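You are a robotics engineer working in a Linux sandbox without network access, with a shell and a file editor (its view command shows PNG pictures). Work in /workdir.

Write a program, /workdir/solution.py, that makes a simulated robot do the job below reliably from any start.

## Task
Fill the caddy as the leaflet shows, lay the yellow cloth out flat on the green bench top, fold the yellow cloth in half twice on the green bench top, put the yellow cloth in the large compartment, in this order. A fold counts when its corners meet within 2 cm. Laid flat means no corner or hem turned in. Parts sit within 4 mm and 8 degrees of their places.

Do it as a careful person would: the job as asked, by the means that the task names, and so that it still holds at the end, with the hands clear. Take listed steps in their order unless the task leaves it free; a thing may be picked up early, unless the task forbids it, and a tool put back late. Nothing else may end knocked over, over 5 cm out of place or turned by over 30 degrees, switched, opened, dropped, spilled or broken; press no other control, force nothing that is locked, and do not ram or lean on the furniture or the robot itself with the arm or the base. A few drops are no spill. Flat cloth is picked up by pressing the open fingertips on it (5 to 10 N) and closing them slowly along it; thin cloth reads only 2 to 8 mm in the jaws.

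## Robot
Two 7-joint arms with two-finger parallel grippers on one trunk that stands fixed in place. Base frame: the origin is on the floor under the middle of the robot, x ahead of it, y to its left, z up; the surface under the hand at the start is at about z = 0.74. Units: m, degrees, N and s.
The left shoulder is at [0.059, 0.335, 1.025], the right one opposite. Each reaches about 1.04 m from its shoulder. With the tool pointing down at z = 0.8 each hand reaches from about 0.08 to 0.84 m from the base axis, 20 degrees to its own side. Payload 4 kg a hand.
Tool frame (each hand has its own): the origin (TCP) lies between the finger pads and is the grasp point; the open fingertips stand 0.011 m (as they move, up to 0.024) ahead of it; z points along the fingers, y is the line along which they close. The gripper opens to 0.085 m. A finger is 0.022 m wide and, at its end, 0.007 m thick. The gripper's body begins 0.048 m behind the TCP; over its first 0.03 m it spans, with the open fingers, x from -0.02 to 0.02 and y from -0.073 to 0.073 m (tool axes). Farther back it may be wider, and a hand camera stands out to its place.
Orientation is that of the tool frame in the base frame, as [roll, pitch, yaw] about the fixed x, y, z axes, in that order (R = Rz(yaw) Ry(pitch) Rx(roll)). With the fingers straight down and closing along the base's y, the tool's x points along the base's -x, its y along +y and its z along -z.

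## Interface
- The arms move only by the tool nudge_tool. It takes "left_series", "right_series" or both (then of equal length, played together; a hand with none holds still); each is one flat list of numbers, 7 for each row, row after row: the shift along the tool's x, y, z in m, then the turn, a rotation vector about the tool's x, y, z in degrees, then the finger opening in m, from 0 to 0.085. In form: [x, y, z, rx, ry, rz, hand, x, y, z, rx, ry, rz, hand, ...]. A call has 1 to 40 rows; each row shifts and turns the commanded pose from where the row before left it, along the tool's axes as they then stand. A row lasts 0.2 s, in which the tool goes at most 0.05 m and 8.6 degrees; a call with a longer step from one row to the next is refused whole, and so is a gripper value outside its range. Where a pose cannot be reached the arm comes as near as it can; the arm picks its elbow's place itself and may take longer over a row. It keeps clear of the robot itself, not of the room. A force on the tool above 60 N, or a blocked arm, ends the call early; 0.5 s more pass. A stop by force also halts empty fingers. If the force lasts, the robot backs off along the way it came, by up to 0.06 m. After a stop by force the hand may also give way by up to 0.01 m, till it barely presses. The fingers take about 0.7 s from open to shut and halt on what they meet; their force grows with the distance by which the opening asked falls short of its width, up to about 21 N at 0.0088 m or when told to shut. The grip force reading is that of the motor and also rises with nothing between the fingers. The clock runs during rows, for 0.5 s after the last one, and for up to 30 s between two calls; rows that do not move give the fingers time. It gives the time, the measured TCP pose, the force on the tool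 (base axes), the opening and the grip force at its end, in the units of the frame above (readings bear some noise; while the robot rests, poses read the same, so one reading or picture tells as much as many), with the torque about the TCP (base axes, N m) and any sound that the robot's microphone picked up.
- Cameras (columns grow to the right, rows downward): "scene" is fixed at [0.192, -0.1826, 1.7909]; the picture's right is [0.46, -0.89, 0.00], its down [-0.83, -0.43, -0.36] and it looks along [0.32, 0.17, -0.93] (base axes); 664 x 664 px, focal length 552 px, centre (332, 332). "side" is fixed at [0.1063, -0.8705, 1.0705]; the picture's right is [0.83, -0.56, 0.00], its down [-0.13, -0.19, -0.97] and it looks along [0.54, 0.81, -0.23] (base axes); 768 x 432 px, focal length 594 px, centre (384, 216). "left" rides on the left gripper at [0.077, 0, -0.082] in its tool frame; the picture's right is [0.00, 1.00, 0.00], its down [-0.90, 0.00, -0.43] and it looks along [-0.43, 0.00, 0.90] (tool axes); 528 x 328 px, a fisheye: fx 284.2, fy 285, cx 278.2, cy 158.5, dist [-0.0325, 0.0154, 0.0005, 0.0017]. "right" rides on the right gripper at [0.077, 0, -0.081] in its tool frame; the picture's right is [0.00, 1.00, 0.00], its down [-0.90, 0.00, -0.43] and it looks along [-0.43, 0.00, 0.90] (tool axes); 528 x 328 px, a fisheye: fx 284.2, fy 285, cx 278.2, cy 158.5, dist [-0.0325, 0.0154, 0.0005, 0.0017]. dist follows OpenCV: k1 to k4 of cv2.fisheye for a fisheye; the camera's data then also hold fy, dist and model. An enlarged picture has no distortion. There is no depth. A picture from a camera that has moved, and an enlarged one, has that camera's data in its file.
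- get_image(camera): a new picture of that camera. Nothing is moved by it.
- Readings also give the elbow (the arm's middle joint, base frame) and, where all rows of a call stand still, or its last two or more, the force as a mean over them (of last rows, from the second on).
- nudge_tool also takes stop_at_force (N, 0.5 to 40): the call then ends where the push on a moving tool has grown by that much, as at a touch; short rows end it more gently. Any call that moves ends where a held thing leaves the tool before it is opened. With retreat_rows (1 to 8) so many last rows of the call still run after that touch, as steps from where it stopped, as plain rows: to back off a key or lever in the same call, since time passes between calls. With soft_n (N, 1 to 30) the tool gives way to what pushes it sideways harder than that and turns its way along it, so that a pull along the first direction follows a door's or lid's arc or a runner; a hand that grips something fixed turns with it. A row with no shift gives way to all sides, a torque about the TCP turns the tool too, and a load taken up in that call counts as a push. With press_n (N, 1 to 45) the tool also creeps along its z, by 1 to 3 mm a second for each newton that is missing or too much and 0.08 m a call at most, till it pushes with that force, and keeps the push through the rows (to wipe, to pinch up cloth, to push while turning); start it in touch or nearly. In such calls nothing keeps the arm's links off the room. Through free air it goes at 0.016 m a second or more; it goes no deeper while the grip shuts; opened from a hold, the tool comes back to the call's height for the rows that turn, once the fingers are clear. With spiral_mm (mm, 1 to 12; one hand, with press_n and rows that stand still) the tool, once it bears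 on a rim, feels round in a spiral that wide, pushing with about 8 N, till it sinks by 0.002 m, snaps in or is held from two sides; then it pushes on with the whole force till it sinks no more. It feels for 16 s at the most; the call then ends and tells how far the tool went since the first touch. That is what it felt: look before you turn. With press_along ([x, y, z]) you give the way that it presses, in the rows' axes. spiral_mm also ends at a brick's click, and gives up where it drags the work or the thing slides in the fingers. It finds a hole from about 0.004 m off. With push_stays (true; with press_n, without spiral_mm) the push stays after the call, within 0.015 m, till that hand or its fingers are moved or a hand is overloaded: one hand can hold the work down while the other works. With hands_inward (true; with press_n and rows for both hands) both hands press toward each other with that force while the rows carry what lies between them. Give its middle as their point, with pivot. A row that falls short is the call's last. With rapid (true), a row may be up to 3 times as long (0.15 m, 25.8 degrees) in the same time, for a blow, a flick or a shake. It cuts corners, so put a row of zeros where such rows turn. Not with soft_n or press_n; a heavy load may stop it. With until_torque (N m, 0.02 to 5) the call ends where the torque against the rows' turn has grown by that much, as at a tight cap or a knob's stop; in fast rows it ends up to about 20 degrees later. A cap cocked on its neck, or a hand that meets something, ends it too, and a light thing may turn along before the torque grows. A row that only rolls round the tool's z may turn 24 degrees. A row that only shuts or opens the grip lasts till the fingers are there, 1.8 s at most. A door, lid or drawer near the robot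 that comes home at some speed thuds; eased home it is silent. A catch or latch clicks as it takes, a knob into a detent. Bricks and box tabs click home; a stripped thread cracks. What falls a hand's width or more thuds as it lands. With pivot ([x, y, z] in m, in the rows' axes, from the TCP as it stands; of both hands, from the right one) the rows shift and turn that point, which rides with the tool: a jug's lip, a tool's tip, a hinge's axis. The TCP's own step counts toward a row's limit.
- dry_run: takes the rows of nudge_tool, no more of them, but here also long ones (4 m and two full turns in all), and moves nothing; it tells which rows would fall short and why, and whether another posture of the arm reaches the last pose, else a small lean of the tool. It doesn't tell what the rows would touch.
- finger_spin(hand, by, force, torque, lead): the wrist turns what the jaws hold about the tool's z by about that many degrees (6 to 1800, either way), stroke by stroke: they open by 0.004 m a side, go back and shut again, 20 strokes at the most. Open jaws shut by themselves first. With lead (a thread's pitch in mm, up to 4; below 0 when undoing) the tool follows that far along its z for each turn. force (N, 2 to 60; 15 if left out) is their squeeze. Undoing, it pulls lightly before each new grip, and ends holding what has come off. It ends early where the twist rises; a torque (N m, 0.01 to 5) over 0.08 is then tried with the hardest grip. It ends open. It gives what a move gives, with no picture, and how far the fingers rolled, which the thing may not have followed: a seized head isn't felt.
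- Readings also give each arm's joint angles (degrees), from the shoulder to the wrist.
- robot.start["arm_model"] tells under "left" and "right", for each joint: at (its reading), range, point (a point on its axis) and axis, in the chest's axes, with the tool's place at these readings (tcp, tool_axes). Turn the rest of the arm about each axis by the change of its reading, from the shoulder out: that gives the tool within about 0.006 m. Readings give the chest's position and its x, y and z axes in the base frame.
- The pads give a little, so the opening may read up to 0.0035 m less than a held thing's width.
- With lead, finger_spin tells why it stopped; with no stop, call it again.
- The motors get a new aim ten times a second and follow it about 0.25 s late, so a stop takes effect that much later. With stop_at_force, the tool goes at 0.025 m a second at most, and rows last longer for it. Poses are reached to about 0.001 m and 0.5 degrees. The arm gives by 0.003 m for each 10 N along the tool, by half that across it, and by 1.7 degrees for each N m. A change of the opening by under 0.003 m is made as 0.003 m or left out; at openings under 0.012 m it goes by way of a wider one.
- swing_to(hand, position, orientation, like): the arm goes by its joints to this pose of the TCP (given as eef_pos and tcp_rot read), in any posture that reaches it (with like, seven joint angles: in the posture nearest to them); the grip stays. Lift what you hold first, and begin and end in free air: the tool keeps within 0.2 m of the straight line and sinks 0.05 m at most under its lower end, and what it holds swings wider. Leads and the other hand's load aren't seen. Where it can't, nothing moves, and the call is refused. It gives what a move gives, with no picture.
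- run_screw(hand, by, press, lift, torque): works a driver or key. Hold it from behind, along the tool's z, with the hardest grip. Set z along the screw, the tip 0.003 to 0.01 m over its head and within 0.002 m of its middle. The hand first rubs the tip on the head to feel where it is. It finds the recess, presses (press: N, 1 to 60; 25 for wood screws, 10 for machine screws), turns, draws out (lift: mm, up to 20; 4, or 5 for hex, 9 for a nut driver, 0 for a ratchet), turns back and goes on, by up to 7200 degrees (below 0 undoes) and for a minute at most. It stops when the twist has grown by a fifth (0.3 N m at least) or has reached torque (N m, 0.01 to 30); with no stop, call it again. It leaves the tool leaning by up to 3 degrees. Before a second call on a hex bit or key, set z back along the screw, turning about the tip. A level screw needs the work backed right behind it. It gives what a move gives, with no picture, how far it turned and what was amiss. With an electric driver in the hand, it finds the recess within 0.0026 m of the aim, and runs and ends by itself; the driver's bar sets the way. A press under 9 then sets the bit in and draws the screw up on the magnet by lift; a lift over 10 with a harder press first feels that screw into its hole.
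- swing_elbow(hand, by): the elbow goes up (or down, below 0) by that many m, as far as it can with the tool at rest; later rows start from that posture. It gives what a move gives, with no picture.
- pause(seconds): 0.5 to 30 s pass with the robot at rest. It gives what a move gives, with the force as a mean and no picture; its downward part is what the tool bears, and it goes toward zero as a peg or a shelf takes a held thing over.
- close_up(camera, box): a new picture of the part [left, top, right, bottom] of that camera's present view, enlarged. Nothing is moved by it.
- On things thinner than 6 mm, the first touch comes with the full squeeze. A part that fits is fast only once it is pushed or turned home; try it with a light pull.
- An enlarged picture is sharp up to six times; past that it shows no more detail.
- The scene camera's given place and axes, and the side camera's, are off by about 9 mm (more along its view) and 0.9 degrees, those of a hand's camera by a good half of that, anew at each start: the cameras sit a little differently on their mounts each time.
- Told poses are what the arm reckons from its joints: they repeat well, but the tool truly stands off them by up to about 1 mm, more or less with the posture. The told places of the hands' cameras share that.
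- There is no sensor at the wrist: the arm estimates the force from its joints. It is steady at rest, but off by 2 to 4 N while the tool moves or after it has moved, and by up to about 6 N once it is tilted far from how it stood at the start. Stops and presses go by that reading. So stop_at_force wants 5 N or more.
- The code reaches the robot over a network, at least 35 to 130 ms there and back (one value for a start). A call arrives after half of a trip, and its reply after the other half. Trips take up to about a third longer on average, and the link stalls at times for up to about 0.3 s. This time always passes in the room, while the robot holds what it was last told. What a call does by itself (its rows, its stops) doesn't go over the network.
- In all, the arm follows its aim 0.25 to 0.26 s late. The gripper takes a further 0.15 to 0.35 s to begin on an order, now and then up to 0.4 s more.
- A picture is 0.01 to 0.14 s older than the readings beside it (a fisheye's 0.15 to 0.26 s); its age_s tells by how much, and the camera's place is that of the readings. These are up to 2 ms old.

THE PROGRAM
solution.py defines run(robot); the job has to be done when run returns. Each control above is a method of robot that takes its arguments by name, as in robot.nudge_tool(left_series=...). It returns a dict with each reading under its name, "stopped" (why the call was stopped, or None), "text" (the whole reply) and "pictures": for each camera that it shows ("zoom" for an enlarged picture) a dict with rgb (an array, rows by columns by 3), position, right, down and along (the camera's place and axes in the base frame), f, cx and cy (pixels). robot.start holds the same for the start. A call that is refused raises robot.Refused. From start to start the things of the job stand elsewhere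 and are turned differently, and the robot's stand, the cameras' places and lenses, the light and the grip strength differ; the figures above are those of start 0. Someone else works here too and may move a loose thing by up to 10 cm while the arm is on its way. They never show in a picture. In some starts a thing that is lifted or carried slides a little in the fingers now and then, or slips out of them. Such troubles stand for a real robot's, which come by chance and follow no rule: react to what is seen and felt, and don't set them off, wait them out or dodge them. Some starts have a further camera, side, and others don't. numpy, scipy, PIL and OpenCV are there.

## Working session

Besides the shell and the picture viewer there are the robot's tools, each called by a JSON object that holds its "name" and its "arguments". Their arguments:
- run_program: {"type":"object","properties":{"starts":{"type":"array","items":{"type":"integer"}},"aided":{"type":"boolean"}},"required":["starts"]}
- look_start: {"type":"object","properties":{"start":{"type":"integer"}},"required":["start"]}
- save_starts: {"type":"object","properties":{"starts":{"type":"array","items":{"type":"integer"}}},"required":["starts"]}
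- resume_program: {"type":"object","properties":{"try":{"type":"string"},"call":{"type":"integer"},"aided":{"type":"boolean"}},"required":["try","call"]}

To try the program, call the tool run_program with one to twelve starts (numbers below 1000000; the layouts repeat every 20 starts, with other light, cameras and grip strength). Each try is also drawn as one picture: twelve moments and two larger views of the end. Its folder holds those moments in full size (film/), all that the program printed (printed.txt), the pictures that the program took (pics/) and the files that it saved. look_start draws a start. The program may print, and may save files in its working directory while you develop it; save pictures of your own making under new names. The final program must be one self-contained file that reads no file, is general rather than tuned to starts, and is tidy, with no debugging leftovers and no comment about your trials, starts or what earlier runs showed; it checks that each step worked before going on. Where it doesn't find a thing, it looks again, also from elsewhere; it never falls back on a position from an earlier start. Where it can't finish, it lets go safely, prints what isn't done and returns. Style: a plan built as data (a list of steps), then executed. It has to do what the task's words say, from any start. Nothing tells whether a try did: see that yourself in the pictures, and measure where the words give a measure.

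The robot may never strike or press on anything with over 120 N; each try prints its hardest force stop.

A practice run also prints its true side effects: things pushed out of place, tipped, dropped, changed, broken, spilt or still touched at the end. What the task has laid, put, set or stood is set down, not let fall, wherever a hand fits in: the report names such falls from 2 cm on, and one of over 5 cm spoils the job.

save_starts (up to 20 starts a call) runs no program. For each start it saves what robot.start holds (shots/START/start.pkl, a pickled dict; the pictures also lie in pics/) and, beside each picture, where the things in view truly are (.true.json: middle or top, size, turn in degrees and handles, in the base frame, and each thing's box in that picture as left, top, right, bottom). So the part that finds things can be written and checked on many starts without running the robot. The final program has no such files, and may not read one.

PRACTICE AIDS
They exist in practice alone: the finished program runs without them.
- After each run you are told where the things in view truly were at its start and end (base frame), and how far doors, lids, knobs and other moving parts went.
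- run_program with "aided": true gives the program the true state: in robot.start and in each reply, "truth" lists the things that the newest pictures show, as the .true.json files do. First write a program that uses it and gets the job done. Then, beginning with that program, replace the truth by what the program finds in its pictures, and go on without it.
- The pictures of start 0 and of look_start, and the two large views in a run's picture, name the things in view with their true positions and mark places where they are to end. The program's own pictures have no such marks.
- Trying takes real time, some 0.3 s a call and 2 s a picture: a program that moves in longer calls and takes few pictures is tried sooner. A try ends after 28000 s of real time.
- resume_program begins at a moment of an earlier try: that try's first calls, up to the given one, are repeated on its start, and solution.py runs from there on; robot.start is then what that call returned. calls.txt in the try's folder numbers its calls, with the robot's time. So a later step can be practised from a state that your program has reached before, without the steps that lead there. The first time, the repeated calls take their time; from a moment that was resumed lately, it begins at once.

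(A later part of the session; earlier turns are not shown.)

```bash
cd /workdir/dev; sed -n 1,330p src/80_cloth.py
```

```text
# ---------------------------------------------------------------- spreading, folding and stowing the cloth

TRAIL = Lay(0.36, 0.2, face=-1, course=(
    (0.418, 0, 0.378, 65, 90), (0.202, 0, 0.18, 40, 67), (0.018, 0, 0.01, 0, 20),
    (0.012, 0.021, 0.01, 0, 20), (0.005, -0.021, 0.01, 0, 20), (0, 0, 0.01, 0, 20)))
FETCH = Lay(0.26, 0.2, face=-1, hoist=True, course=((0.32, 0, 0.31, 65, 90), (0.15, 0, 0.13, 40, 67), (0, 0, 0.01, 0, 20)))
SPREAD = Lay(0.275, CLOTH_SIDE, face=-1, course=(
    (0.355, 0, 0.292, 65, 90), (0.275, 0, 0.255, 58, 86), (0.143, 0, 0.138, 40, 63), (0.03, 0, 0.008, 0, 12),
    (0.02, 0.035, 0.008, 0, 12), (0.008, -0.035, 0.008, 0, 12), (0, 0, 0.008, 0, 12)))
FIRST_FOLD = Lay(0.135, CLOTH_SIDE, hoist=True, course=(
    (0.235, 0, 0.153, 65, 90), (0.135, 0, 0.115, 58, 86), (0.062, 0, 0.068, 40, 76), (0, 0, 0.013, 0, 38)))
OVERHANG, JUT = 0.025, 0.04                 # how far its end and its open corner are slid over the bench's end
BITE, ASIDE, SWING = 0.019, 0.03, 0.028     # where its end is held, and how far that swings out as it is turned over
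FLAP = CLOTH_SIDE / 2 - BITE
HALF_DIAGONAL = CLOTH_SIDE / np.sqrt(8)
FLAT = Lay(0.0, 0.0, course=())
STOW = Lay(0.18, 0.21, course=((0.3, 0, 0.06, 0, 35), (0.2, 0, 0.06, 0, 35), (0.1, 0, 0.045, 0, 30), (0, 0, 0.019, 0, 13)))
FAR_STOW = Lay(0.18, 0.21, course=(*STOW.course[:2], (0.1, 0, 0.045, 0, 15), (0, 0, 0.019, 0, 0)))
# Depth, lean and least wad of the Nips at the closed corner, in the order in which they are tried.
TOWING_NIPS = ((0.04, 9, 0.0036), (0.046, 11, 0.0036), (0.036, 12, 0.003), (0.04, 7, 0.0022))
VEER = 10               # how far the towed cloth trails to one side, as one of its edges is the stiffest
WHOLE = np.array([CLOTH_SIDE, CLOTH_SIDE])
TOLERANCE = 0.0125      # how far the outline may fall short of a rectangle's
LAST_START = 2100       # seconds after which the cloth is left as it lies rather than laid out anew
PATIENCE = LAST_START + 500
CORNER_GAP = CLOTH_SIDE - np.sqrt(2) * NIP_DEPTH
# For cloth in so many layers: the least and the most that its outline measures when it lies neatly.
NEAT = {1: ((0.284, 0.284), (0.306, 0.306)), 2: ((0.284, 0.141), (0.307, 0.156)), 4: ((0.143, 0.143), (0.1605, 0.158))}


def second_fold(hand):
    """The Lay that turns the doubled cloth's end over in an arc, which swings out toward its closed side."""
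    arc = []
    for angle in range(20, 161, 20):
        swing = SWING * np.interp(angle, (0, 60, 120, 160), (0, 0.3, 1, 0.6))
        back, height = np.sqrt(FLAP ** 2 - swing ** 2) * toward(angle)
        arc.append((FLAP + back, -hand * swing, 0.004 + height, 0, max(-45, min(angle - 90, 58))))
    return Lay(FLAP, CLOTH_SIDE / 2, ((2 * FLAP, 0, 0.012, 0, -45), *arc, (0, 0, 0.024, 0, 58)), face=-1, lift=0.014)


class Spoilt(Exception):
    """The cloth has to be laid out anew."""


class Folder:
    """Spreads the cloth, folds it and puts it into the caddy."""

    def __init__(self, place):
        self.place, self.rig, self.bench = place, place.rig, place.bench
        self.planner = Planner(place)
        self.dice = np.random.default_rng(0)
        self.home = self.find_home()
        self.where = Spot(self.bench.cloth.middle(self.home), 90.0)
        self.views, self.sheet, self.layers = [], None, 0
        self.last = None                # the Move by which it was laid
        self.closed = None              # the way from its middle to the side or corner that its folds have closed
        self.hand = 0                   # 1 or -1, for the two mirror images in which it can lie folded twice
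        self.misses = []                # where the fingers got no hold since it was laid
        self.wiped = []                 # the Lacks that were wiped since then

    def find_home(self):
        """The middle of the roomiest place on the bench that is handy for both arms."""
        grid = block(np.arange(0.35, 0.7, 0.01), np.arange(-0.2, 0.4, 0.01), [0.0])[:, :2]
        room = np.minimum(self.planner.room(grid), self.bench.inset(grid))
        return grid[np.argmin(length(grid - (0.5, 0.05)) + 3 * np.maximum(0.22 - room, 0))]

    # ---- looking

    def see(self, floor=BENCH):
        """The cloth as it lies now."""
        for shift in ((0.0, 0.0), (-0.06, 0.03), None):
            self.sheet = self.look(floor)
            if self.sheet is not None:
                note(self,self.sheet)
                return self.sheet
            if shift is not None:
                self.place.survey(shift)
                self.where = replace(self.where, xy=self.bench.cloth.middle(self.home))
        raise Trouble("the cloth is not in sight")

    def look(self, floor):
        """The cloth, if it is about where it was, from as many views as it takes to see all its outline."""
        arm = self.rig.left if self.where.xy[1] > -0.05 else self.rig.right
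        heading = min((self.where.yaw + 90, self.where.yaw - 90), key=lambda h: abs(wrap(h - arm.aim.heading)))
        views, target = [], self.where.xy
        for _ in range(4):
            views.append(self.place.look_at(arm, at_height(target, BENCH), 0.46, heading, None))
            sheet = self.outline(views, floor, 0.45, 0.002)
            if sheet is None:
                return None
            pixels = views[-1].project(at_height(sheet.line, floor))
            box = np.clip([pixels.min(0) - 16, pixels.max(0) + 16], 0, views[-1].rgb.shape[1::-1])
            views[-1:] = [self.place.eyes[arm].look(box.ravel()), views[-1]]
            self.where = sheet.spot
            if not len(sheet.unseen):
                break
            target = (sheet.spot.xy + sheet.unseen.mean(0)) / 2
        self.views = views
        return self.outline(views, floor, 0.26, 0.001)

    def inspect(self):
        """The spread cloth as seen from over two of its hems, so that raised corners show how far in they stand."""
        heading, views = 90 + wrap(self.where.yaw - 90, 90), self.views[1::2]
        for way in (1, -1):
            target = self.where.xy + way * 0.25 * toward(heading)
            arm = self.rig.left if target[1] > -0.2 else self.rig.right
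            views.append(self.place.look_at(arm, at_height(target, BENCH), 0.42, heading + 90 - 90 * arm.sign, pitch=-15))
        self.sheet = self.outline(views, BENCH, 0.26, 0.001) or self.sheet
        note(self,self.sheet)
        return self.sheet

    def outline(self, views, floor, reach, cell):
        chart = Chart(views, floor + 0.003, self.where.xy, reach, cell)
        lines = chart.outlines(is_yellow(chart, floor > BENCH))
        return Sheet(chart, lines[0]) if lines and area(lines[0]) > 0.004 else None

    def has_moved(self, sheet, arms):
        """Whether the hands' cameras show the cloth anywhere else than where it was seen."""
        chart = Chart([self.place.eyes[arm].look(None) for arm in arms], BENCH + 0.003, self.where.xy, 0.3, 0.002)
        gaps = sheet.patch.gap(chart.points)
        astray = (is_green(chart) & (gaps < -0.007)) | (is_yellow(chart) & (gaps > 0.03))
        log('  astray',int(astray.sum()*4))
        return astray.sum() * chart.cell ** 2 > 0.0006

    # ---- handling

    def come_over(self, poses, opening):
        """Brings hands to their poses over the cloth, and makes sure that it is still there."""
        for arm in set(self.place.arms) - set(poses):
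            self.place.park(arm)
        sheet, self.sheet = self.sheet, None
        for arm in sorted(poses, key=lambda arm: length(arm.aim.pos[:2] - self.where.xy)):
            self.place.reach(arm, poses[arm], opening=opening, speed=0.24, still=2)
        if self.layers and sheet is not None and self.has_moved(sheet, poses):
            raise Mishap("it is not where it was")

    def stroke(self, holds, openings):
        """Sets the fingertips down and runs them through these openings."""
        self.rig.move({hold.arm: [hold.on_bench(0.006, openings[0])] for hold in holds}, speed=0.15)
        asked = [openings[0]] * 3 + list(openings) + [openings[-1]] * 2
        reached = [openings[0]] * 5 + list(openings)
        self.rig.play({hold.arm: [(hold.on_bench(0.006, now), next_) for now, next_ in zip(reached, asked)]
                       for hold in holds}, press_n=holds[0].nip.press)

    @staticmethod
    def caught(move):
        """Whether the fingers have closed on as much cloth as they should."""
        return all(hold.nip.wad[0] < hold.arm.width < hold.nip.wad[1] for hold in move.holds)

    @staticmethod
    def holding(move):
        return all(hold.arm.width > THINNEST for hold in move.holds)

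    def run(self, *keys, **options):
        """Runs the hands through key poses; returns why they stopped, or None."""
        return self.rig.move({arm: [poses[arm] for poses in keys] for arm in keys[0]}, short=True, **options)

    def shake_off(self, poses, **options):
        """Takes the hands to poses, also where cloth leaves the fingers on the way."""
        for _ in range(3):
            if not let_slip(self.run(poses, **options)):
                break

    def carry(self, move, keys, **options):
        """Runs the held cloth through key poses."""
        stopped = self.run(*keys, **options)
        if not self.holding(move):
            raise Mishap("it slipped out of the fingers")
        if stopped or any(length(arm.pose.pos - pose.pos) > 0.02 for arm, pose in keys[-1].items()):
            self.planner.barred.append(move)
            log('STOPPED',stopped,[round(length(arm.pose.pos-pose.pos),3) for arm,pose in keys[-1].items()])
            raise Mishap("the hands did not get through with it")

    def gather(self, holds):
        """Closes the fingers along the cloth and takes the push off them."""
        span = holds[0].nip.span
        self.stroke(holds, np.linspace(span, 0.0, int(span / 0.0065) + 2))
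        w=[h.arm.width for h in holds]
        self.rig.play({hold.arm: [(hold.arm.aim.shifted(0.001 * min(row, 6) * UP), 0.0) for row in range(1, 9)]
                       for hold in holds})
        log('  gathered',w,[h.arm.width for h in holds])

    def pinch(self, move):
        """Pinches the cloth up under the hands and lifts it a little."""
        self.gather(move.holds)
        if self.caught(move):
            self.run(move.over_nips(0.05), speed=0.1)
            log('  lifted',[], [h.arm.width for h in move.holds])
            if self.holding(move):
                return
        self.misses += [hold.nip.point for hold in move.holds if hold.arm.width <= hold.nip.wad[0]]
        self.let_go(move)
        raise Mishap("the fingers did not get hold of it")

    def let_go(self, move):
        """Lets go of the cloth where it was taken up."""
        self.shake_off(move.over_nips(0.012), speed=0.1)
        self.rig.grip({hold.arm: 0.03 for hold in move.holds}, 3)
        self.shake_off(move.over_nips(0.1))

    def put_back(self, move):
        """Sets what the hands still hold down in the middle of the bench."""
        shift = self.home - np.mean([hold.nip.point for hold in move.holds], 0)
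        move = replace(move, holds=[replace(hold, nip=replace(hold.nip, point=hold.nip.point + shift, floor=0.0))
                                    for hold in move.holds])
        self.where = replace(self.where, xy=self.home)
        self.last, self.misses, self.wiped = None, [], []
        self.shake_off({hold.arm: hold.arm.aim.at(max(hold.arm.aim.pos[2], BENCH + 0.09)) for hold in move.holds})
        self.shake_off(move.approach()[0])
        self.let_go(move)

    def tauten(self, move, gap):
        """Draws the hands apart till the cloth is taut, to this gap at most; returns the Move with the gap reached."""
        stopped = self.run(replace(move, gap=gap).poses(move.lay.course[0]), speed=0.03, stop_at_force=6)
        tips = [hold.arm.pose.pos + fingertip(0.0) * hold.arm.pose.axes[:, 2] for hold in move.holds]
        log('  taut',bool(stopped),round(move.gap,3),round(length(tips[0]-tips[1]),3))
        return replace(move, gap=min(length(tips[0] - tips[1]) - 0.004 * bool(stopped), gap))

    def release(self, move):
        """Opens the leaning fingers so that the lower one stays where it is, and draws them away."""
        lay = move.lay
        rise = 0.55 * toward(lay.course[-1][-1])[1]
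        steps = list(zip((0, 0, 0.008, 0.016, 0.024), (0.008, 0.016, 0.024, 0.024, 0.024)))
        self.rig.play({hold.arm: [(hold.arm.aim.shifted(rise * now * UP), asked) for now, asked in steps]
                       for hold in move.holds})
        for stage in lay.parting:
            self.shake_off(move.poses(stage, 0.024), speed=0.1)
        self.where = Spot(move.lane.place([lay.hang / 2 - 0.01, 0.0]), move.lane.yaw + 90 * (lay.width > lay.hang))
        self.last, self.misses, self.wiped = move, [], []

    def perform(self, move, gap=0.0):
        """Takes the cloth up, draws it out to a gap, lays it along its lane and lets go of it."""
        log('move',[(h.arm.side,h.facing,h.pitch,h.nip.point.round(3).tolist()) for h in move.holds],round(move.gap,3),move.lane.xy,round(move.lane.yaw),'face',move.lay.face)
        MOVES.append((len(SHOTS),[(h.nip.point,h.nip.inward) for h in move.holds],move.lane.xy,move.lane.yaw))
        span = move.holds[0].nip.span
        self.come_over(move.over_nips(0.06, span), span)
        self.transfer(self.planner.confirm(move), gap)

    def transfer(self, move, gap=0.0):
        """Performs a Move with the hands already over its Nips."""
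        self.pinch(move)
        try:
            self.carry(move, [*move.approach(), move.poses(move.lay.course[0])], speed=0.15, still=2)
            drawn = self.tauten(move, gap) if gap > move.gap + 0.002 else move
            self.carry(drawn, [drawn.poses(stage) for stage in move.lay.course[1:]], speed=0.1, still=1)
            log('  laid',[h.arm.width for h in move.holds],*[h.arm.force.round() for h in move.holds])
        except Mishap:
            self.put_back(move)
            raise
        self.release(drawn)

    # ---- spreading

    def missed(self, nip):
        """How often the fingers have got no hold about there."""
        return sum(length(nip.point - point) < 0.025 for point in self.misses)

    @staticmethod
    def pairs(sheet):
        """Pairs of Nips worth lifting the cloth by: (worth, left Nip, right Nip, gap to draw them out to)."""
        for one, other in itertools.permutations(sheet.corners, 2):
            chord = one.tip - other.tip
            body = unit(-across(chord))
            if (sheet.line.mean(0) - one.tip) @ body > 0 and 0.17 < length(chord) < CLOTH_SIDE + 0.008:
                square = min(one.inward @ unit(body - unit(chord)), other.inward @ unit(body + unit(chord)))
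                worth = one.trust * other.trust * np.exp(square - 1)
                yield worth, Nip.at_corner(one, -45), Nip.at_corner(other, 45), CORNER_GAP + 0.003
        for corner, way in itertools.product(sheet.corners, (1, -1)):
            run = min(sheet.straight(corner, way) - 0.02, 0.25)
            if run > 0.16:
                nips = (Nip.at_corner(corner, -45 * way), Nip.at_hem(*sheet.hem_point(corner, way, run)))
                yield (0.12 * corner.trust * run / CLOTH_SIDE, *nips[::way], 0.0)

    def hang_out(self, sheet):
        """Lifts the cloth by two promising places and lays it out again; tells whether there are any."""
        pairs = [(worth * 0.3 ** (self.missed(left) + self.missed(right)), left, right, gap)
                 for worth, left, right, gap in self.pairs(sheet)]
        options = [(worth * weight * self.dice.uniform(0.75, 1.0), face, *rest) for worth, *rest in pairs
                   for face, weight in ((-1, 1.0), (1, 0.3 if sheet.cover > 0.8 else 0.65)) if worth > 0.04]
        for worth, face, left, right, gap in sorted(options, key=lambda option: -option[0])[:10]:
            span = min(length(left.point - right.point), CORNER_GAP)
            move = self.planner.move_home((left, right), span, replace(SPREAD, face=face), self.home)
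            if move is not None:
                log('pair',round(worth,2),'hem' if gap==0 else '')
                self.perform(move, gap)
                return True
            log('  no move for',round(worth,2),face)
        return False

    def toss(self, sheet):
        """Lifts the cloth by one of its likeliest corners and trails it over the bench."""
        corners = sorted(sheet.corners, key=lambda corner: corner.angle - 100 * corner.trust + self.dice.uniform(0, 30)
                         + 40 * self.missed(Nip.at_corner(corner)))
        for corner, face in itertools.product(corners if len(self.misses) < 4 else [], (-1, 1)):
            nip = Nip.at_corner(corner)
            if self.missed(nip):
                nip = replace(nip, point=nip.point + 0.008 * nip.inward, span=0.06, roll=5)
            move = self.planner.move_home((nip,), 0.0, replace(TRAIL, face=face), self.home)
            if move is not None:
                log('toss',round(corner.angle),round(corner.trust,2))
                return self.perform(move)
        self.fetch(sheet)

    def fetch(self, sheet):
        """Lifts the cloth wherever a hand can, on the bench or in the large compartment, and trails it over the bench."""
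        points = sheet.chart.points[::10, ::10].reshape(-1, 2)
        inside = self.bench.compartment_room(points)
        ease = np.minimum(np.maximum(inside, self.planner.room(points)) - 0.04, -sheet.patch.gap(points))
        for k in np.argsort(-ease * self.dice.uniform(0.5, 1.0, len(ease)))[:min(12, np.sum(ease > 0.005))]:
            floor = CADDY_FLOOR - BENCH if inside[k] > 0 else 0.0
            nip = Nip(points[k], toward(self.dice.uniform(0, 360)), span=0.06, still=0.0, floor=floor)
            move = self.planner.move_home((nip,), 0.0, FETCH, self.home)
            if move is not None:
                log('fetch')
                return self.perform(move)
        raise Trouble("no hand can take the cloth up")

    def wipe(self, lacks):
        """Strokes the cloth out toward one or two Lacks, which flattens ridges and what is turned up there."""
        for choice in [*itertools.combinations(lacks, 2), *itertools.combinations(lacks, 1)]:
            nips = [Nip(lack.point + min(0.058 + lack.depth, 0.082) * lack.inward, lack.inward, span=0.084, roll=-2, press=7)
                    for lack in choice]
            for crew in self.planner.crews(nips, 0.05)[:1]:
                holds = [hold for hold, _ in crew]
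                log('wipe',[(h.arm.side,h.pitch,h.nip.point.round(3).tolist()) for h in holds])
                MOVES.append((len(SHOTS),[(h.nip.point,h.nip.inward) for h in holds],holds[0].nip.point,0))
                self.wiped += choice
                self.come_over({hold.arm: hold.on_bench(0.06) for hold in holds}, 0.0)
                self.stroke(holds, np.linspace(0.0, 0.084, 11))
                self.shake_off({hold.arm: hold.on_bench(0.06, 0.084) for hold in holds})
```

```bash
cd /workdir/dev; sed -n 331,700p src/80_cloth.py; cat src/90_plan.py
```

```text
                return True
        return False

    def worth_wiping(self, lack):
        """Whether what lacks lies on top, and has given way to every stroke so far."""
        before = [other.depth for other in self.wiped if length(other.point - lack.point) < 0.05]
        return lack.ruffled and 0.0095 < lack.depth < min([0.055, *before]) - 0.004

    def spread(self):
        """Lays the cloth out till its outline is a whole square."""
        if self.rig.clock > LAST_START:
            raise Trouble("it is too late to lay the cloth out anew")
        covers, self.layers, self.wiped = [], 0, []
        while self.rig.clock < PATIENCE:
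            try:
                sheet = self.see()
                if sheet.lacks(WHOLE)[0].depth < TOLERANCE:
                    sheet = self.inspect()
                lacks = sheet.lacks(WHOLE)
                log('  lacks',[(round(l.depth*1000,1),'R'*int(l.ruffled),(t:=truth('cloth')) and [(round(1000*(0.2072-length(np.array(c[:2])-sheet.spot.xy))),round(1000*(c[2]-BENCH))) for c in t['own_corners'] if length(np.array(c[:2])-l.point)<0.05]) for l in lacks[:5]])
                if sheet.cover > 0.8 and len(self.wiped) < 6 and self.wipe(list(filter(self.worth_wiping, lacks))[:3]):
                    continue
                if lacks[0].depth < TOLERANCE:
                    return
                covers.append(sheet.cover)
                stuck = len(covers) > 2 and max(covers[-2:]) < min(covers[-3] + 0.05, 0.75)
                if stuck or sheet.cover < 0.33 or not self.hang_out(sheet):
                    covers = []
                    self.toss(sheet)
            except Mishap as mishap:
                print(f"cloth: {mishap}")
                log('MISHAP',mishap)
                self.place.retire()
        raise Trouble("the cloth has not come right in the time allowed")

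    # ---- folding

    def expect(self, layers, floor=BENCH, slack=0.0, blunt=0.0):
        """Looks at the cloth, which should lie neatly in so many layers, but for some slack and a bent corner."""
        sheet = self.sheet if self.sheet is not None else self.see(floor)
        least, most = NEAT[layers]
        lack = sheet.lacks(WHOLE / {1: (1, 1), 2: (1, 2), 4: (2, 2)}[layers])[0].depth
        fill = (area(sheet.line) + blunt ** 2) / sheet.size.prod()
        log('expect',layers,(sheet.size*1000).round(),'lack',round(lack*1000),'fill %.3f'%fill)
        if max(*(least - sheet.size), *(sheet.size - most), lack - TOLERANCE - blunt, (0.93 - fill) * CLOTH_SIDE / 2) > slack:
            raise Spoilt("it does not lie as it should")
        self.layers = layers
        return sheet

    def fold_once(self):
        """Pinches the flat cloth up along its middle with both hands and lays it down doubled."""
        sheet, gap, options = self.expect(1), CLOTH_SIDE - 0.037, []
        spot, lacks = sheet.spot, sheet.lacks(WHOLE)
        for trail in (toward(spot.yaw + turn) for turn in (0, 90, 180, 270)):
            nips = [Nip.at_crease(spot.xy + side * gap / 2 * across(trail), trail) for side in (1, -1)]
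            move = self.planner.move_home(nips, gap * 1.023, FIRST_FOLD, self.home)
            if move is not None:
                curled_below = self.last is not None and trail @ toward(self.last.lane.yaw) > -0.5
                short_below = max(lack.depth for lack in lacks if (lack.point - spot.xy) @ trail < 0)
                options.append((sum(abs(hold.pitch) for hold in move.holds) + abs(wrap(move.lane.yaw - bearing(trail))) / 10
                                + 10 * curled_below + 8000 * max(short_below - 0.006, 0) + self.dice.uniform(0, 5), move))
        if not options:
            raise Spoilt("the hands cannot reach its middle")
        move = min(options, key=lambda option: option[0])[1]
        log('fold 1 along last trail',self.last and round(move.holds[0].nip.inward@toward(self.last.lane.yaw),1))
        self.perform(move)
        self.closed = -toward(self.last.lane.yaw)
        self.expect(2)

    def plan_slide(self, start, goal, size):
        """A Slide of the folded cloth from one Spot to another that keeps clear of things, or None."""
        rim = block(*(np.linspace(-0.5, 0.5, 5) * side for side in size), [0.0])
        for share in np.linspace(0.15, 1, 7):
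            passing = Spot(start.xy + share * (goal.xy - start.xy), start.yaw + share * wrap(goal.yaw - start.yaw))
            if self.planner.room(passing.place(rim)).min() < 0.0:
                return None
        point = start.xy + max(0.055 - self.bench.inset(start.xy), 0.0) * unit(self.home - start.xy)
        for turn in (0, 90):
            nip = Nip(point, toward(start.yaw + turn), span=0.084, still=0.0, press=6)
            lane = Spot(goal.place(start.local(point)), goal.yaw + turn)
            move = self.planner.move((nip,), 0.0, lambda _: [(0.0, FLAT, lane)], Slide)
            if move is not None:
                return move
        return None

    def slide(self, move):
        """Presses the open fingertips on the folded cloth and slides it along."""
        arm, nip = move.holds[0].arm, move.holds[0].nip
        turn = wrap(move.lane.yaw - bearing(nip.inward))
        log('slide',arm.side,move.holds[0].facing,move.holds[0].pitch,nip.point,move.lane.xy,round(turn))
        self.come_over(move.over_nips(0.06), nip.span)
        self.planner.confirm(move)
        self.run(move.over_nips(0.008), speed=0.1, still=1)
        count = min(int(max(length(move.lane.xy - nip.point) / 0.022, abs(turn) / 5)) + 3, 32)
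        shares = [0.0] * 6 + [*eased(count), 1.0, 1.0]
        self.rig.bear_down(arm, [move.over_nips(0.008, share=share)[arm] for share in shares], nip.press)
        self.where = Spot(move.lane.xy, self.where.yaw + turn)
        self.closed = toward(bearing(self.closed) + turn)
        self.shake_off(move.over_nips(0.06, share=1.0))

    def plan_flip(self, strip):
        """The Flip for the doubled cloth at a Spot that points out over the bench's end, or None if it lies amiss."""
        end = self.bench.left_end()
        overhang = end.local(strip.place([CLOTH_SIDE / 2, 0.0]))[0]
        if -0.0025 < overhang - OVERHANG < 0.005 and abs(wrap(strip.yaw - end.yaw)) < 5:
            lane = replace(strip, xy=strip.place([-FLAP, self.hand * ASIDE]))
            nip = Nip(lane.place([2 * FLAP, 0.0]), -toward(lane.yaw), span=0.06, wad=(0.0016, 0.006))
            return self.planner.at_end(Flip, nip, second_fold(self.hand), lane)
        return None

    def slide_to_end(self, strip):
        """Slides the doubled cloth to where its end juts a little over the bench's left end."""
        end = self.bench.left_end()
        goals = [replace(end, xy=end.place([OVERHANG + 0.001 - CLOTH_SIDE / 2, aside])) for aside in np.arange(-0.3, 0.3, 0.02)]
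        goals = [goal for goal in goals if self.bench.inset(goal.xy) > CLOTH_SIDE / 4 + 0.015]
        for goal in sorted(goals, key=lambda goal: abs(goal.xy[0] - 0.43) + self.dice.uniform(0, 0.02))[:8]:
            move = self.plan_flip(goal) and self.plan_slide(strip, goal, (CLOTH_SIDE, CLOTH_SIDE / 2))
            if move is not None:
                return self.slide(move)
        raise Spoilt("no hand can slide it to the bench's end")

    def scoop(self, move):
        """Shuts the fingers on what juts over the bench's end, with one of them under it."""
        arm, span, height = move.holds[0].arm, move.holds[0].nip.span, move.lay.course[0][2]
        self.come_over(move.over_nips(0.07), span)
        self.planner.confirm(move)
        if self.run(*move.approach(), speed=0.1, still=1) or self.run(move.scoop(0.0, height, span), speed=0.06, still=2):
            self.unhand(move)
            raise Mishap("the fingers did not get under it")
        openings = [span, span, *np.linspace(span, 0.0, int(span / 0.007) + 1), 0.0, 0.0, 0.0, 0.0]
        self.rig.play({arm: [(move.scoop(0.0, height, now)[arm], next_) for now, next_ in zip(openings, openings[2:])]})
        log('  scooped',arm.width)

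    def unhand(self, move):
        """Takes the fingers off what juts over the bench's end."""
        self.rig.grip({move.holds[0].arm: 0.02}, 2)
        self.shake_off(move.over_nips(0.07), speed=0.1)

    def turn_over(self, move):
        """Takes hold of the jutting end and lays it on the other end."""
        log('flip',move.holds[0].facing,move.holds[0].pitch,move.lane.xy,round(move.lane.yaw))
        self.scoop(move)
        if not self.caught(move):
            self.unhand(move)
            raise Mishap("the fingers did not get hold of it")
        self.carry(move, [move.poses(stage) for stage in move.lay.course[1:]], speed=0.09, still=2)
        log('  laid',move.holds[0].arm.width,move.holds[0].arm.force)
        self.release(move)

    def fold_again(self):
        """Folds the doubled cloth from one end; a pinch from above would get the upper layer only."""
        whole = max(self.expect(2, slack=0.012).size[0], CLOTH_SIDE + 0.003)
        for _ in range(4):
            sheet = self.expect(2, slack=0.012)
            self.bench.sight_end(self.views, sheet.spot.xy)
            yaw = self.bench.left_end().yaw + wrap(sheet.spot.yaw - self.bench.left_end().yaw, 180)
            strip = Spot(sheet.spot.xy + (whole - sheet.size[0]) / 2 * toward(yaw), yaw)
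            log('  overhang',round(1000*self.bench.left_end().local(strip.place([CLOTH_SIDE / 2, 0.0]))[0],1),round(yaw,1),'true centre',(t:=truth('cloth')) and (1000*strip.local(t['own_corners'])).round().tolist())
            self.hand = np.sign(cross2(self.closed, toward(yaw)))
            move = self.plan_flip(strip)
            if move is not None:
                self.turn_over(move)
                self.closed = toward(yaw - 45 * self.hand)
                return
            self.slide_to_end(strip)
        raise Spoilt("it does not come to lie at the bench's end")

    def smooth_hems(self):
        """Strokes the end that was laid over from its middle to both sides, as the fingers have left a pleat there."""
        lane = self.last.lane
        for side in (-self.hand, self.hand):
            edge = lane.place([0.022 - BITE, side * CLOTH_SIDE / 4 - self.hand * ASIDE])
            self.wipe([Lack(edge, toward(lane.yaw - 90 * side), 0.03, True)])
        self.expect(4)

    def quarter(self, floor=BENCH, slack=0.006):
        """The twice folded cloth's Spot, which points from its closed corner to its open one, and the former's tip."""
        sheet = self.expect(4, floor, slack, blunt=0.06)
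        inward = min((toward(sheet.spot.yaw + turn) for turn in (45, 135, 225, 315)), key=lambda way: way @ self.closed)
        self.closed = -inward
        tip = sheet.spot.place(np.sign(sheet.spot.local(sheet.spot.xy - inward)) * sheet.size / 2)
        return Spot(sheet.spot.xy, bearing(inward)), tip

    def check_corners(self, inset):
        """Makes sure that no layer ends this far short of the others at the open corner."""
        log('  hem',round(self.sheet.hem_within(self.sheet.spot.xy - HALF_DIAGONAL * self.closed, inset),1))
        if self.sheet.hem_within(self.sheet.spot.xy - HALF_DIAGONAL * self.closed, inset) > 9.5:
            raise Spoilt("its corners do not meet")

    def plan_shift(self, start, goal):
        """The Slide of the twice folded cloth between two Spots that point along its diagonal, or None."""
        return self.plan_slide(replace(start, yaw=start.yaw + 45), replace(goal, yaw=goal.yaw + 45), WHOLE / 2)

    def jut_out(self):
        """Slides the open corner over the bench's end; returns the Bend for it, or None."""
        start, end = self.quarter()[0], self.bench.left_end()
        goals = [replace(end, xy=end.place([JUT - HALF_DIAGONAL, aside])) for aside in np.arange(-0.3, 0.3, 0.02)]
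        goals = [goal for goal in goals if self.bench.inset(goal.place([-0.07, 0.0])) > HALF_DIAGONAL + 0.005]
        for roll, goal in itertools.product((55, 48, 40), sorted(goals, key=lambda goal: length(goal.xy - start.xy))[:8]):
            nip = Nip(goal.place([HALF_DIAGONAL - JUT - 0.009, 0.0]), -toward(goal.yaw), span=0.037, press=6)
            move = self.planner.at_end(Bend, nip, replace(FLAT, course=((0, 0, 0, 0, roll),)), goal)
            slide = move and self.plan_shift(start, goal)
            if slide is not None:
                self.slide(slide)
                return move
        return None

    def smooth_corners(self):
        """Bends the four open corners down over the bench's end, so that they lie close."""
        move = self.jut_out()
        if move is not None:
            arm, span = move.holds[0].arm, move.holds[0].nip.span
            log('bend',move.holds[0].facing,move.holds[0].pitch,move.lane.xy)
            self.come_over(move.over_nips(0.06), 0.0)
            self.planner.confirm(move)
            self.stroke(move.holds, np.linspace(0.0, span, 6))
            rest = arm.aim.pos - move.leaning(0)[arm].pos
            self.rig.play({arm: [(move.leaning(share)[arm].shifted(rest), span) for share in (*eased(10), 1, 1)]})
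            log('  bowed',arm.force,arm.width)
            for poses in move.keys()[2:]:
                self.shake_off(poses, speed=0.12)

    # ---- stowing

    def towing_lanes(self, start):
        """Lanes along the large compartment's diagonals to which the cloth can be towed from a point: (cost, Lay, lane)."""
        caddy, lanes = self.bench.caddy, []
        middle = caddy.place(COMPARTMENT[0])
        for turn, skew in itertools.product((45, 135, 225, 315), (0, 7, -7, 14, -14)):
            yaw = caddy.yaw + turn + skew + VEER * self.hand
            lane = Spot(middle - 0.08 * toward(yaw - VEER * self.hand), yaw)
            head = lane.place(STOW.course[0][:2])
            path = np.vstack([np.linspace(start, head, 10), np.linspace(head, middle, 5)])
            room = min(self.bench.leaflet.gap(path).min() - 0.04, self.bench.inset(path).min())
            bend = abs(wrap(bearing(start - head) - yaw))
            if room > 0.02 and bend < 100:
                cost = bend / 200 + abs(skew) / 80 + 6 * max(0.1 - room, 0)
                lanes += [(cost, STOW, lane), (cost + 0.25, FAR_STOW, lane)]
        return lanes

    def plan_tow(self, tip, inward):
        """The Tow that takes the folded cloth by its closed corner into the large compartment, or None."""
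        depth, roll, least = TOWING_NIPS[len(self.misses) % len(TOWING_NIPS)]
        nip = Nip(tip + depth * inward, inward, 8 * self.hand, span=depth + 0.011, wad=(least, 0.014), roll=roll, press=9)
        return self.planner.move((nip,), 0.0, lambda _: self.towing_lanes(nip.point), Tow)

    def slide_to_caddy(self):
        """Slides the folded cloth to a clear place near the caddy and turns it with its closed corner ahead."""
        start, _ = self.quarter()
        grid = block(np.arange(0.25, 0.75, 0.025), np.arange(-0.35, 0.45, 0.025), [0.0])[:, :2]
        room = np.minimum(self.planner.room(grid), self.bench.inset(grid) + 0.02)
        berths = []
        for point, clear in zip(grid[room > 0.13], room[room > 0.13]):
            for cost, _, lane in sorted(self.towing_lanes(point), key=lambda lane: lane[0])[:1]:
                way = point - lane.place(STOW.course[0][:2])
                berths.append((cost + abs(length(way) - 0.17) + 3 * max(0.16 - clear, 0), Spot(point, bearing(way))))
        berths = [berth for _, berth in sorted(berths, key=lambda berth: berth[0])]
        for berth in berths[:30:3] + berths[30::12]:
            move = self.plan_tow(berth.place([-HALF_DIAGONAL, 0.0]), toward(berth.yaw)) and self.plan_shift(start, berth)
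            if move is not None:
                return self.slide(move)
        raise Spoilt("no hand can slide it toward the caddy")

    def stow(self):
        """Takes the folded cloth by its closed corner and tows it over the wall into the large compartment."""
        self.place.sight_caddy()
        self.sheet = None
        spot, tip = self.quarter()
        self.check_corners(0.017)
        move = self.plan_tow(tip, toward(spot.yaw))
        if move is None:
            self.slide_to_caddy()
            raise Mishap("it lay out of reach")
        self.perform(move)
        self.closed = -toward(self.last.lane.yaw)

    def plan_centring(self, spot):
        """The Slide that sets the cloth square in the middle of the large compartment."""
        caddy = self.bench.caddy
        for yaw in (spot.yaw, spot.yaw + 90):
            nip = Nip(spot.xy, toward(yaw), span=0.07, still=0.0, floor=CADDY_FLOOR - BENCH, press=5)
            lane = Spot(caddy.place(COMPARTMENT[0]), yaw + wrap(caddy.yaw - yaw, 90))
            move = self.planner.move((nip,), 0.0, lambda _: [(0.0, FLAT, lane)], Slide)
            if move is not None:
                return move
        raise Spoilt("no hand can slide it off the walls")

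    def tuck_in(self):
        """Makes sure that the cloth lies neatly in the large compartment, and slides it off the walls."""
        for _ in range(3):
            self.quarter(CADDY_FLOOR, slack=0.025)
            room = self.bench.compartment_room(self.outline(self.views, CADDY_TOP, 0.2, 0.002).line).min()
            log('  room',round(room*1000))
            if room > 0.0:
                self.expect(4, CADDY_FLOOR, slack=0.001)
                return self.check_corners(0.013)
            move, self.sheet = self.plan_centring(self.sheet.spot), None
            self.slide(move)
        raise Spoilt("it does not lie within the compartment")
# ---------------------------------------------------------------- the plan

class Job:
    """The robot at its bench, with the helpers that the steps of the plan call on."""

    def __init__(self, robot):
        self.place = Workplace(robot)

    @cached_property
    def filler(self):
        return Filler(self.place)

    @cached_property
    def folder(self):
        return Folder(self.place)


@dataclass(frozen=True)
class Step:
    name: str
    act: Callable
    goes: int = 1           # how often it is tried in a row


LAY_FLAT = Step("lay the cloth out flat", lambda job: job.folder.spread())
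PLAN = [
    Step("look over the bench", lambda job: job.place.get_ready(), goes=2),
    *(Step(f"put the {part.name} in its place", lambda job, part=part: job.filler.fit(part)) for part in PARTS),
    LAY_FLAT,
    Step("fold the cloth in half", lambda job: job.folder.fold_once(), goes=6),
    Step("fold the cloth in half again", lambda job: job.folder.fold_again(), goes=4),
    Step("smooth the cloth's hems", lambda job: job.folder.smooth_hems(), goes=2),
    Step("smooth the cloth's corners down", lambda job: job.folder.smooth_corners(), goes=3),
    Step("slide the cloth toward the caddy", lambda job: job.folder.slide_to_caddy(), goes=4),
    Step("put the cloth in the large compartment", lambda job: job.folder.stow(), goes=6),
    Step("see that it lies within the walls", lambda job: job.folder.tuck_in(), goes=4),
    Step("take the hands clear", lambda job: job.place.retire()),
]


def carry_out(job, step):
    """Tries a step so many times; cloth that cannot be brought on from how it lies is laid out anew."""
    for _ in range(step.goes):
        try:
            return step.act(job)
        except Mishap as mishap:
            print(f"{step.name}: {mishap}")
            log('MISHAP',step.name,mishap)
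            job.place.retire()
    raise (Spoilt if PLAN.index(step) > PLAN.index(LAY_FLAT) else Trouble)("it went amiss time and again")


def run(robot):
    robot=Spy(robot)
    job, index = Job(robot), 0
    try:
        while index < len(PLAN):
            try:
                log('STEP',PLAN[index].name,robot.n)
                carry_out(job, PLAN[index])
                index += 1
            except Spoilt as reason:
                print(f"{PLAN[index].name}: {reason}")
                log('SPOILT',reason)
                index = PLAN.index(LAY_FLAT)
        log('DONE')
    except (Trouble, robot.Refused) as trouble:
        log('TROUBLE',trouble)
        print(f"Stopped: {trouble}. Not done: " + "; ".join(step.name for step in PLAN[index:]))
        job.place.retire()
    except Exception:
        import traceback; log(traceback.format_exc())
    finally: save_shots()
```

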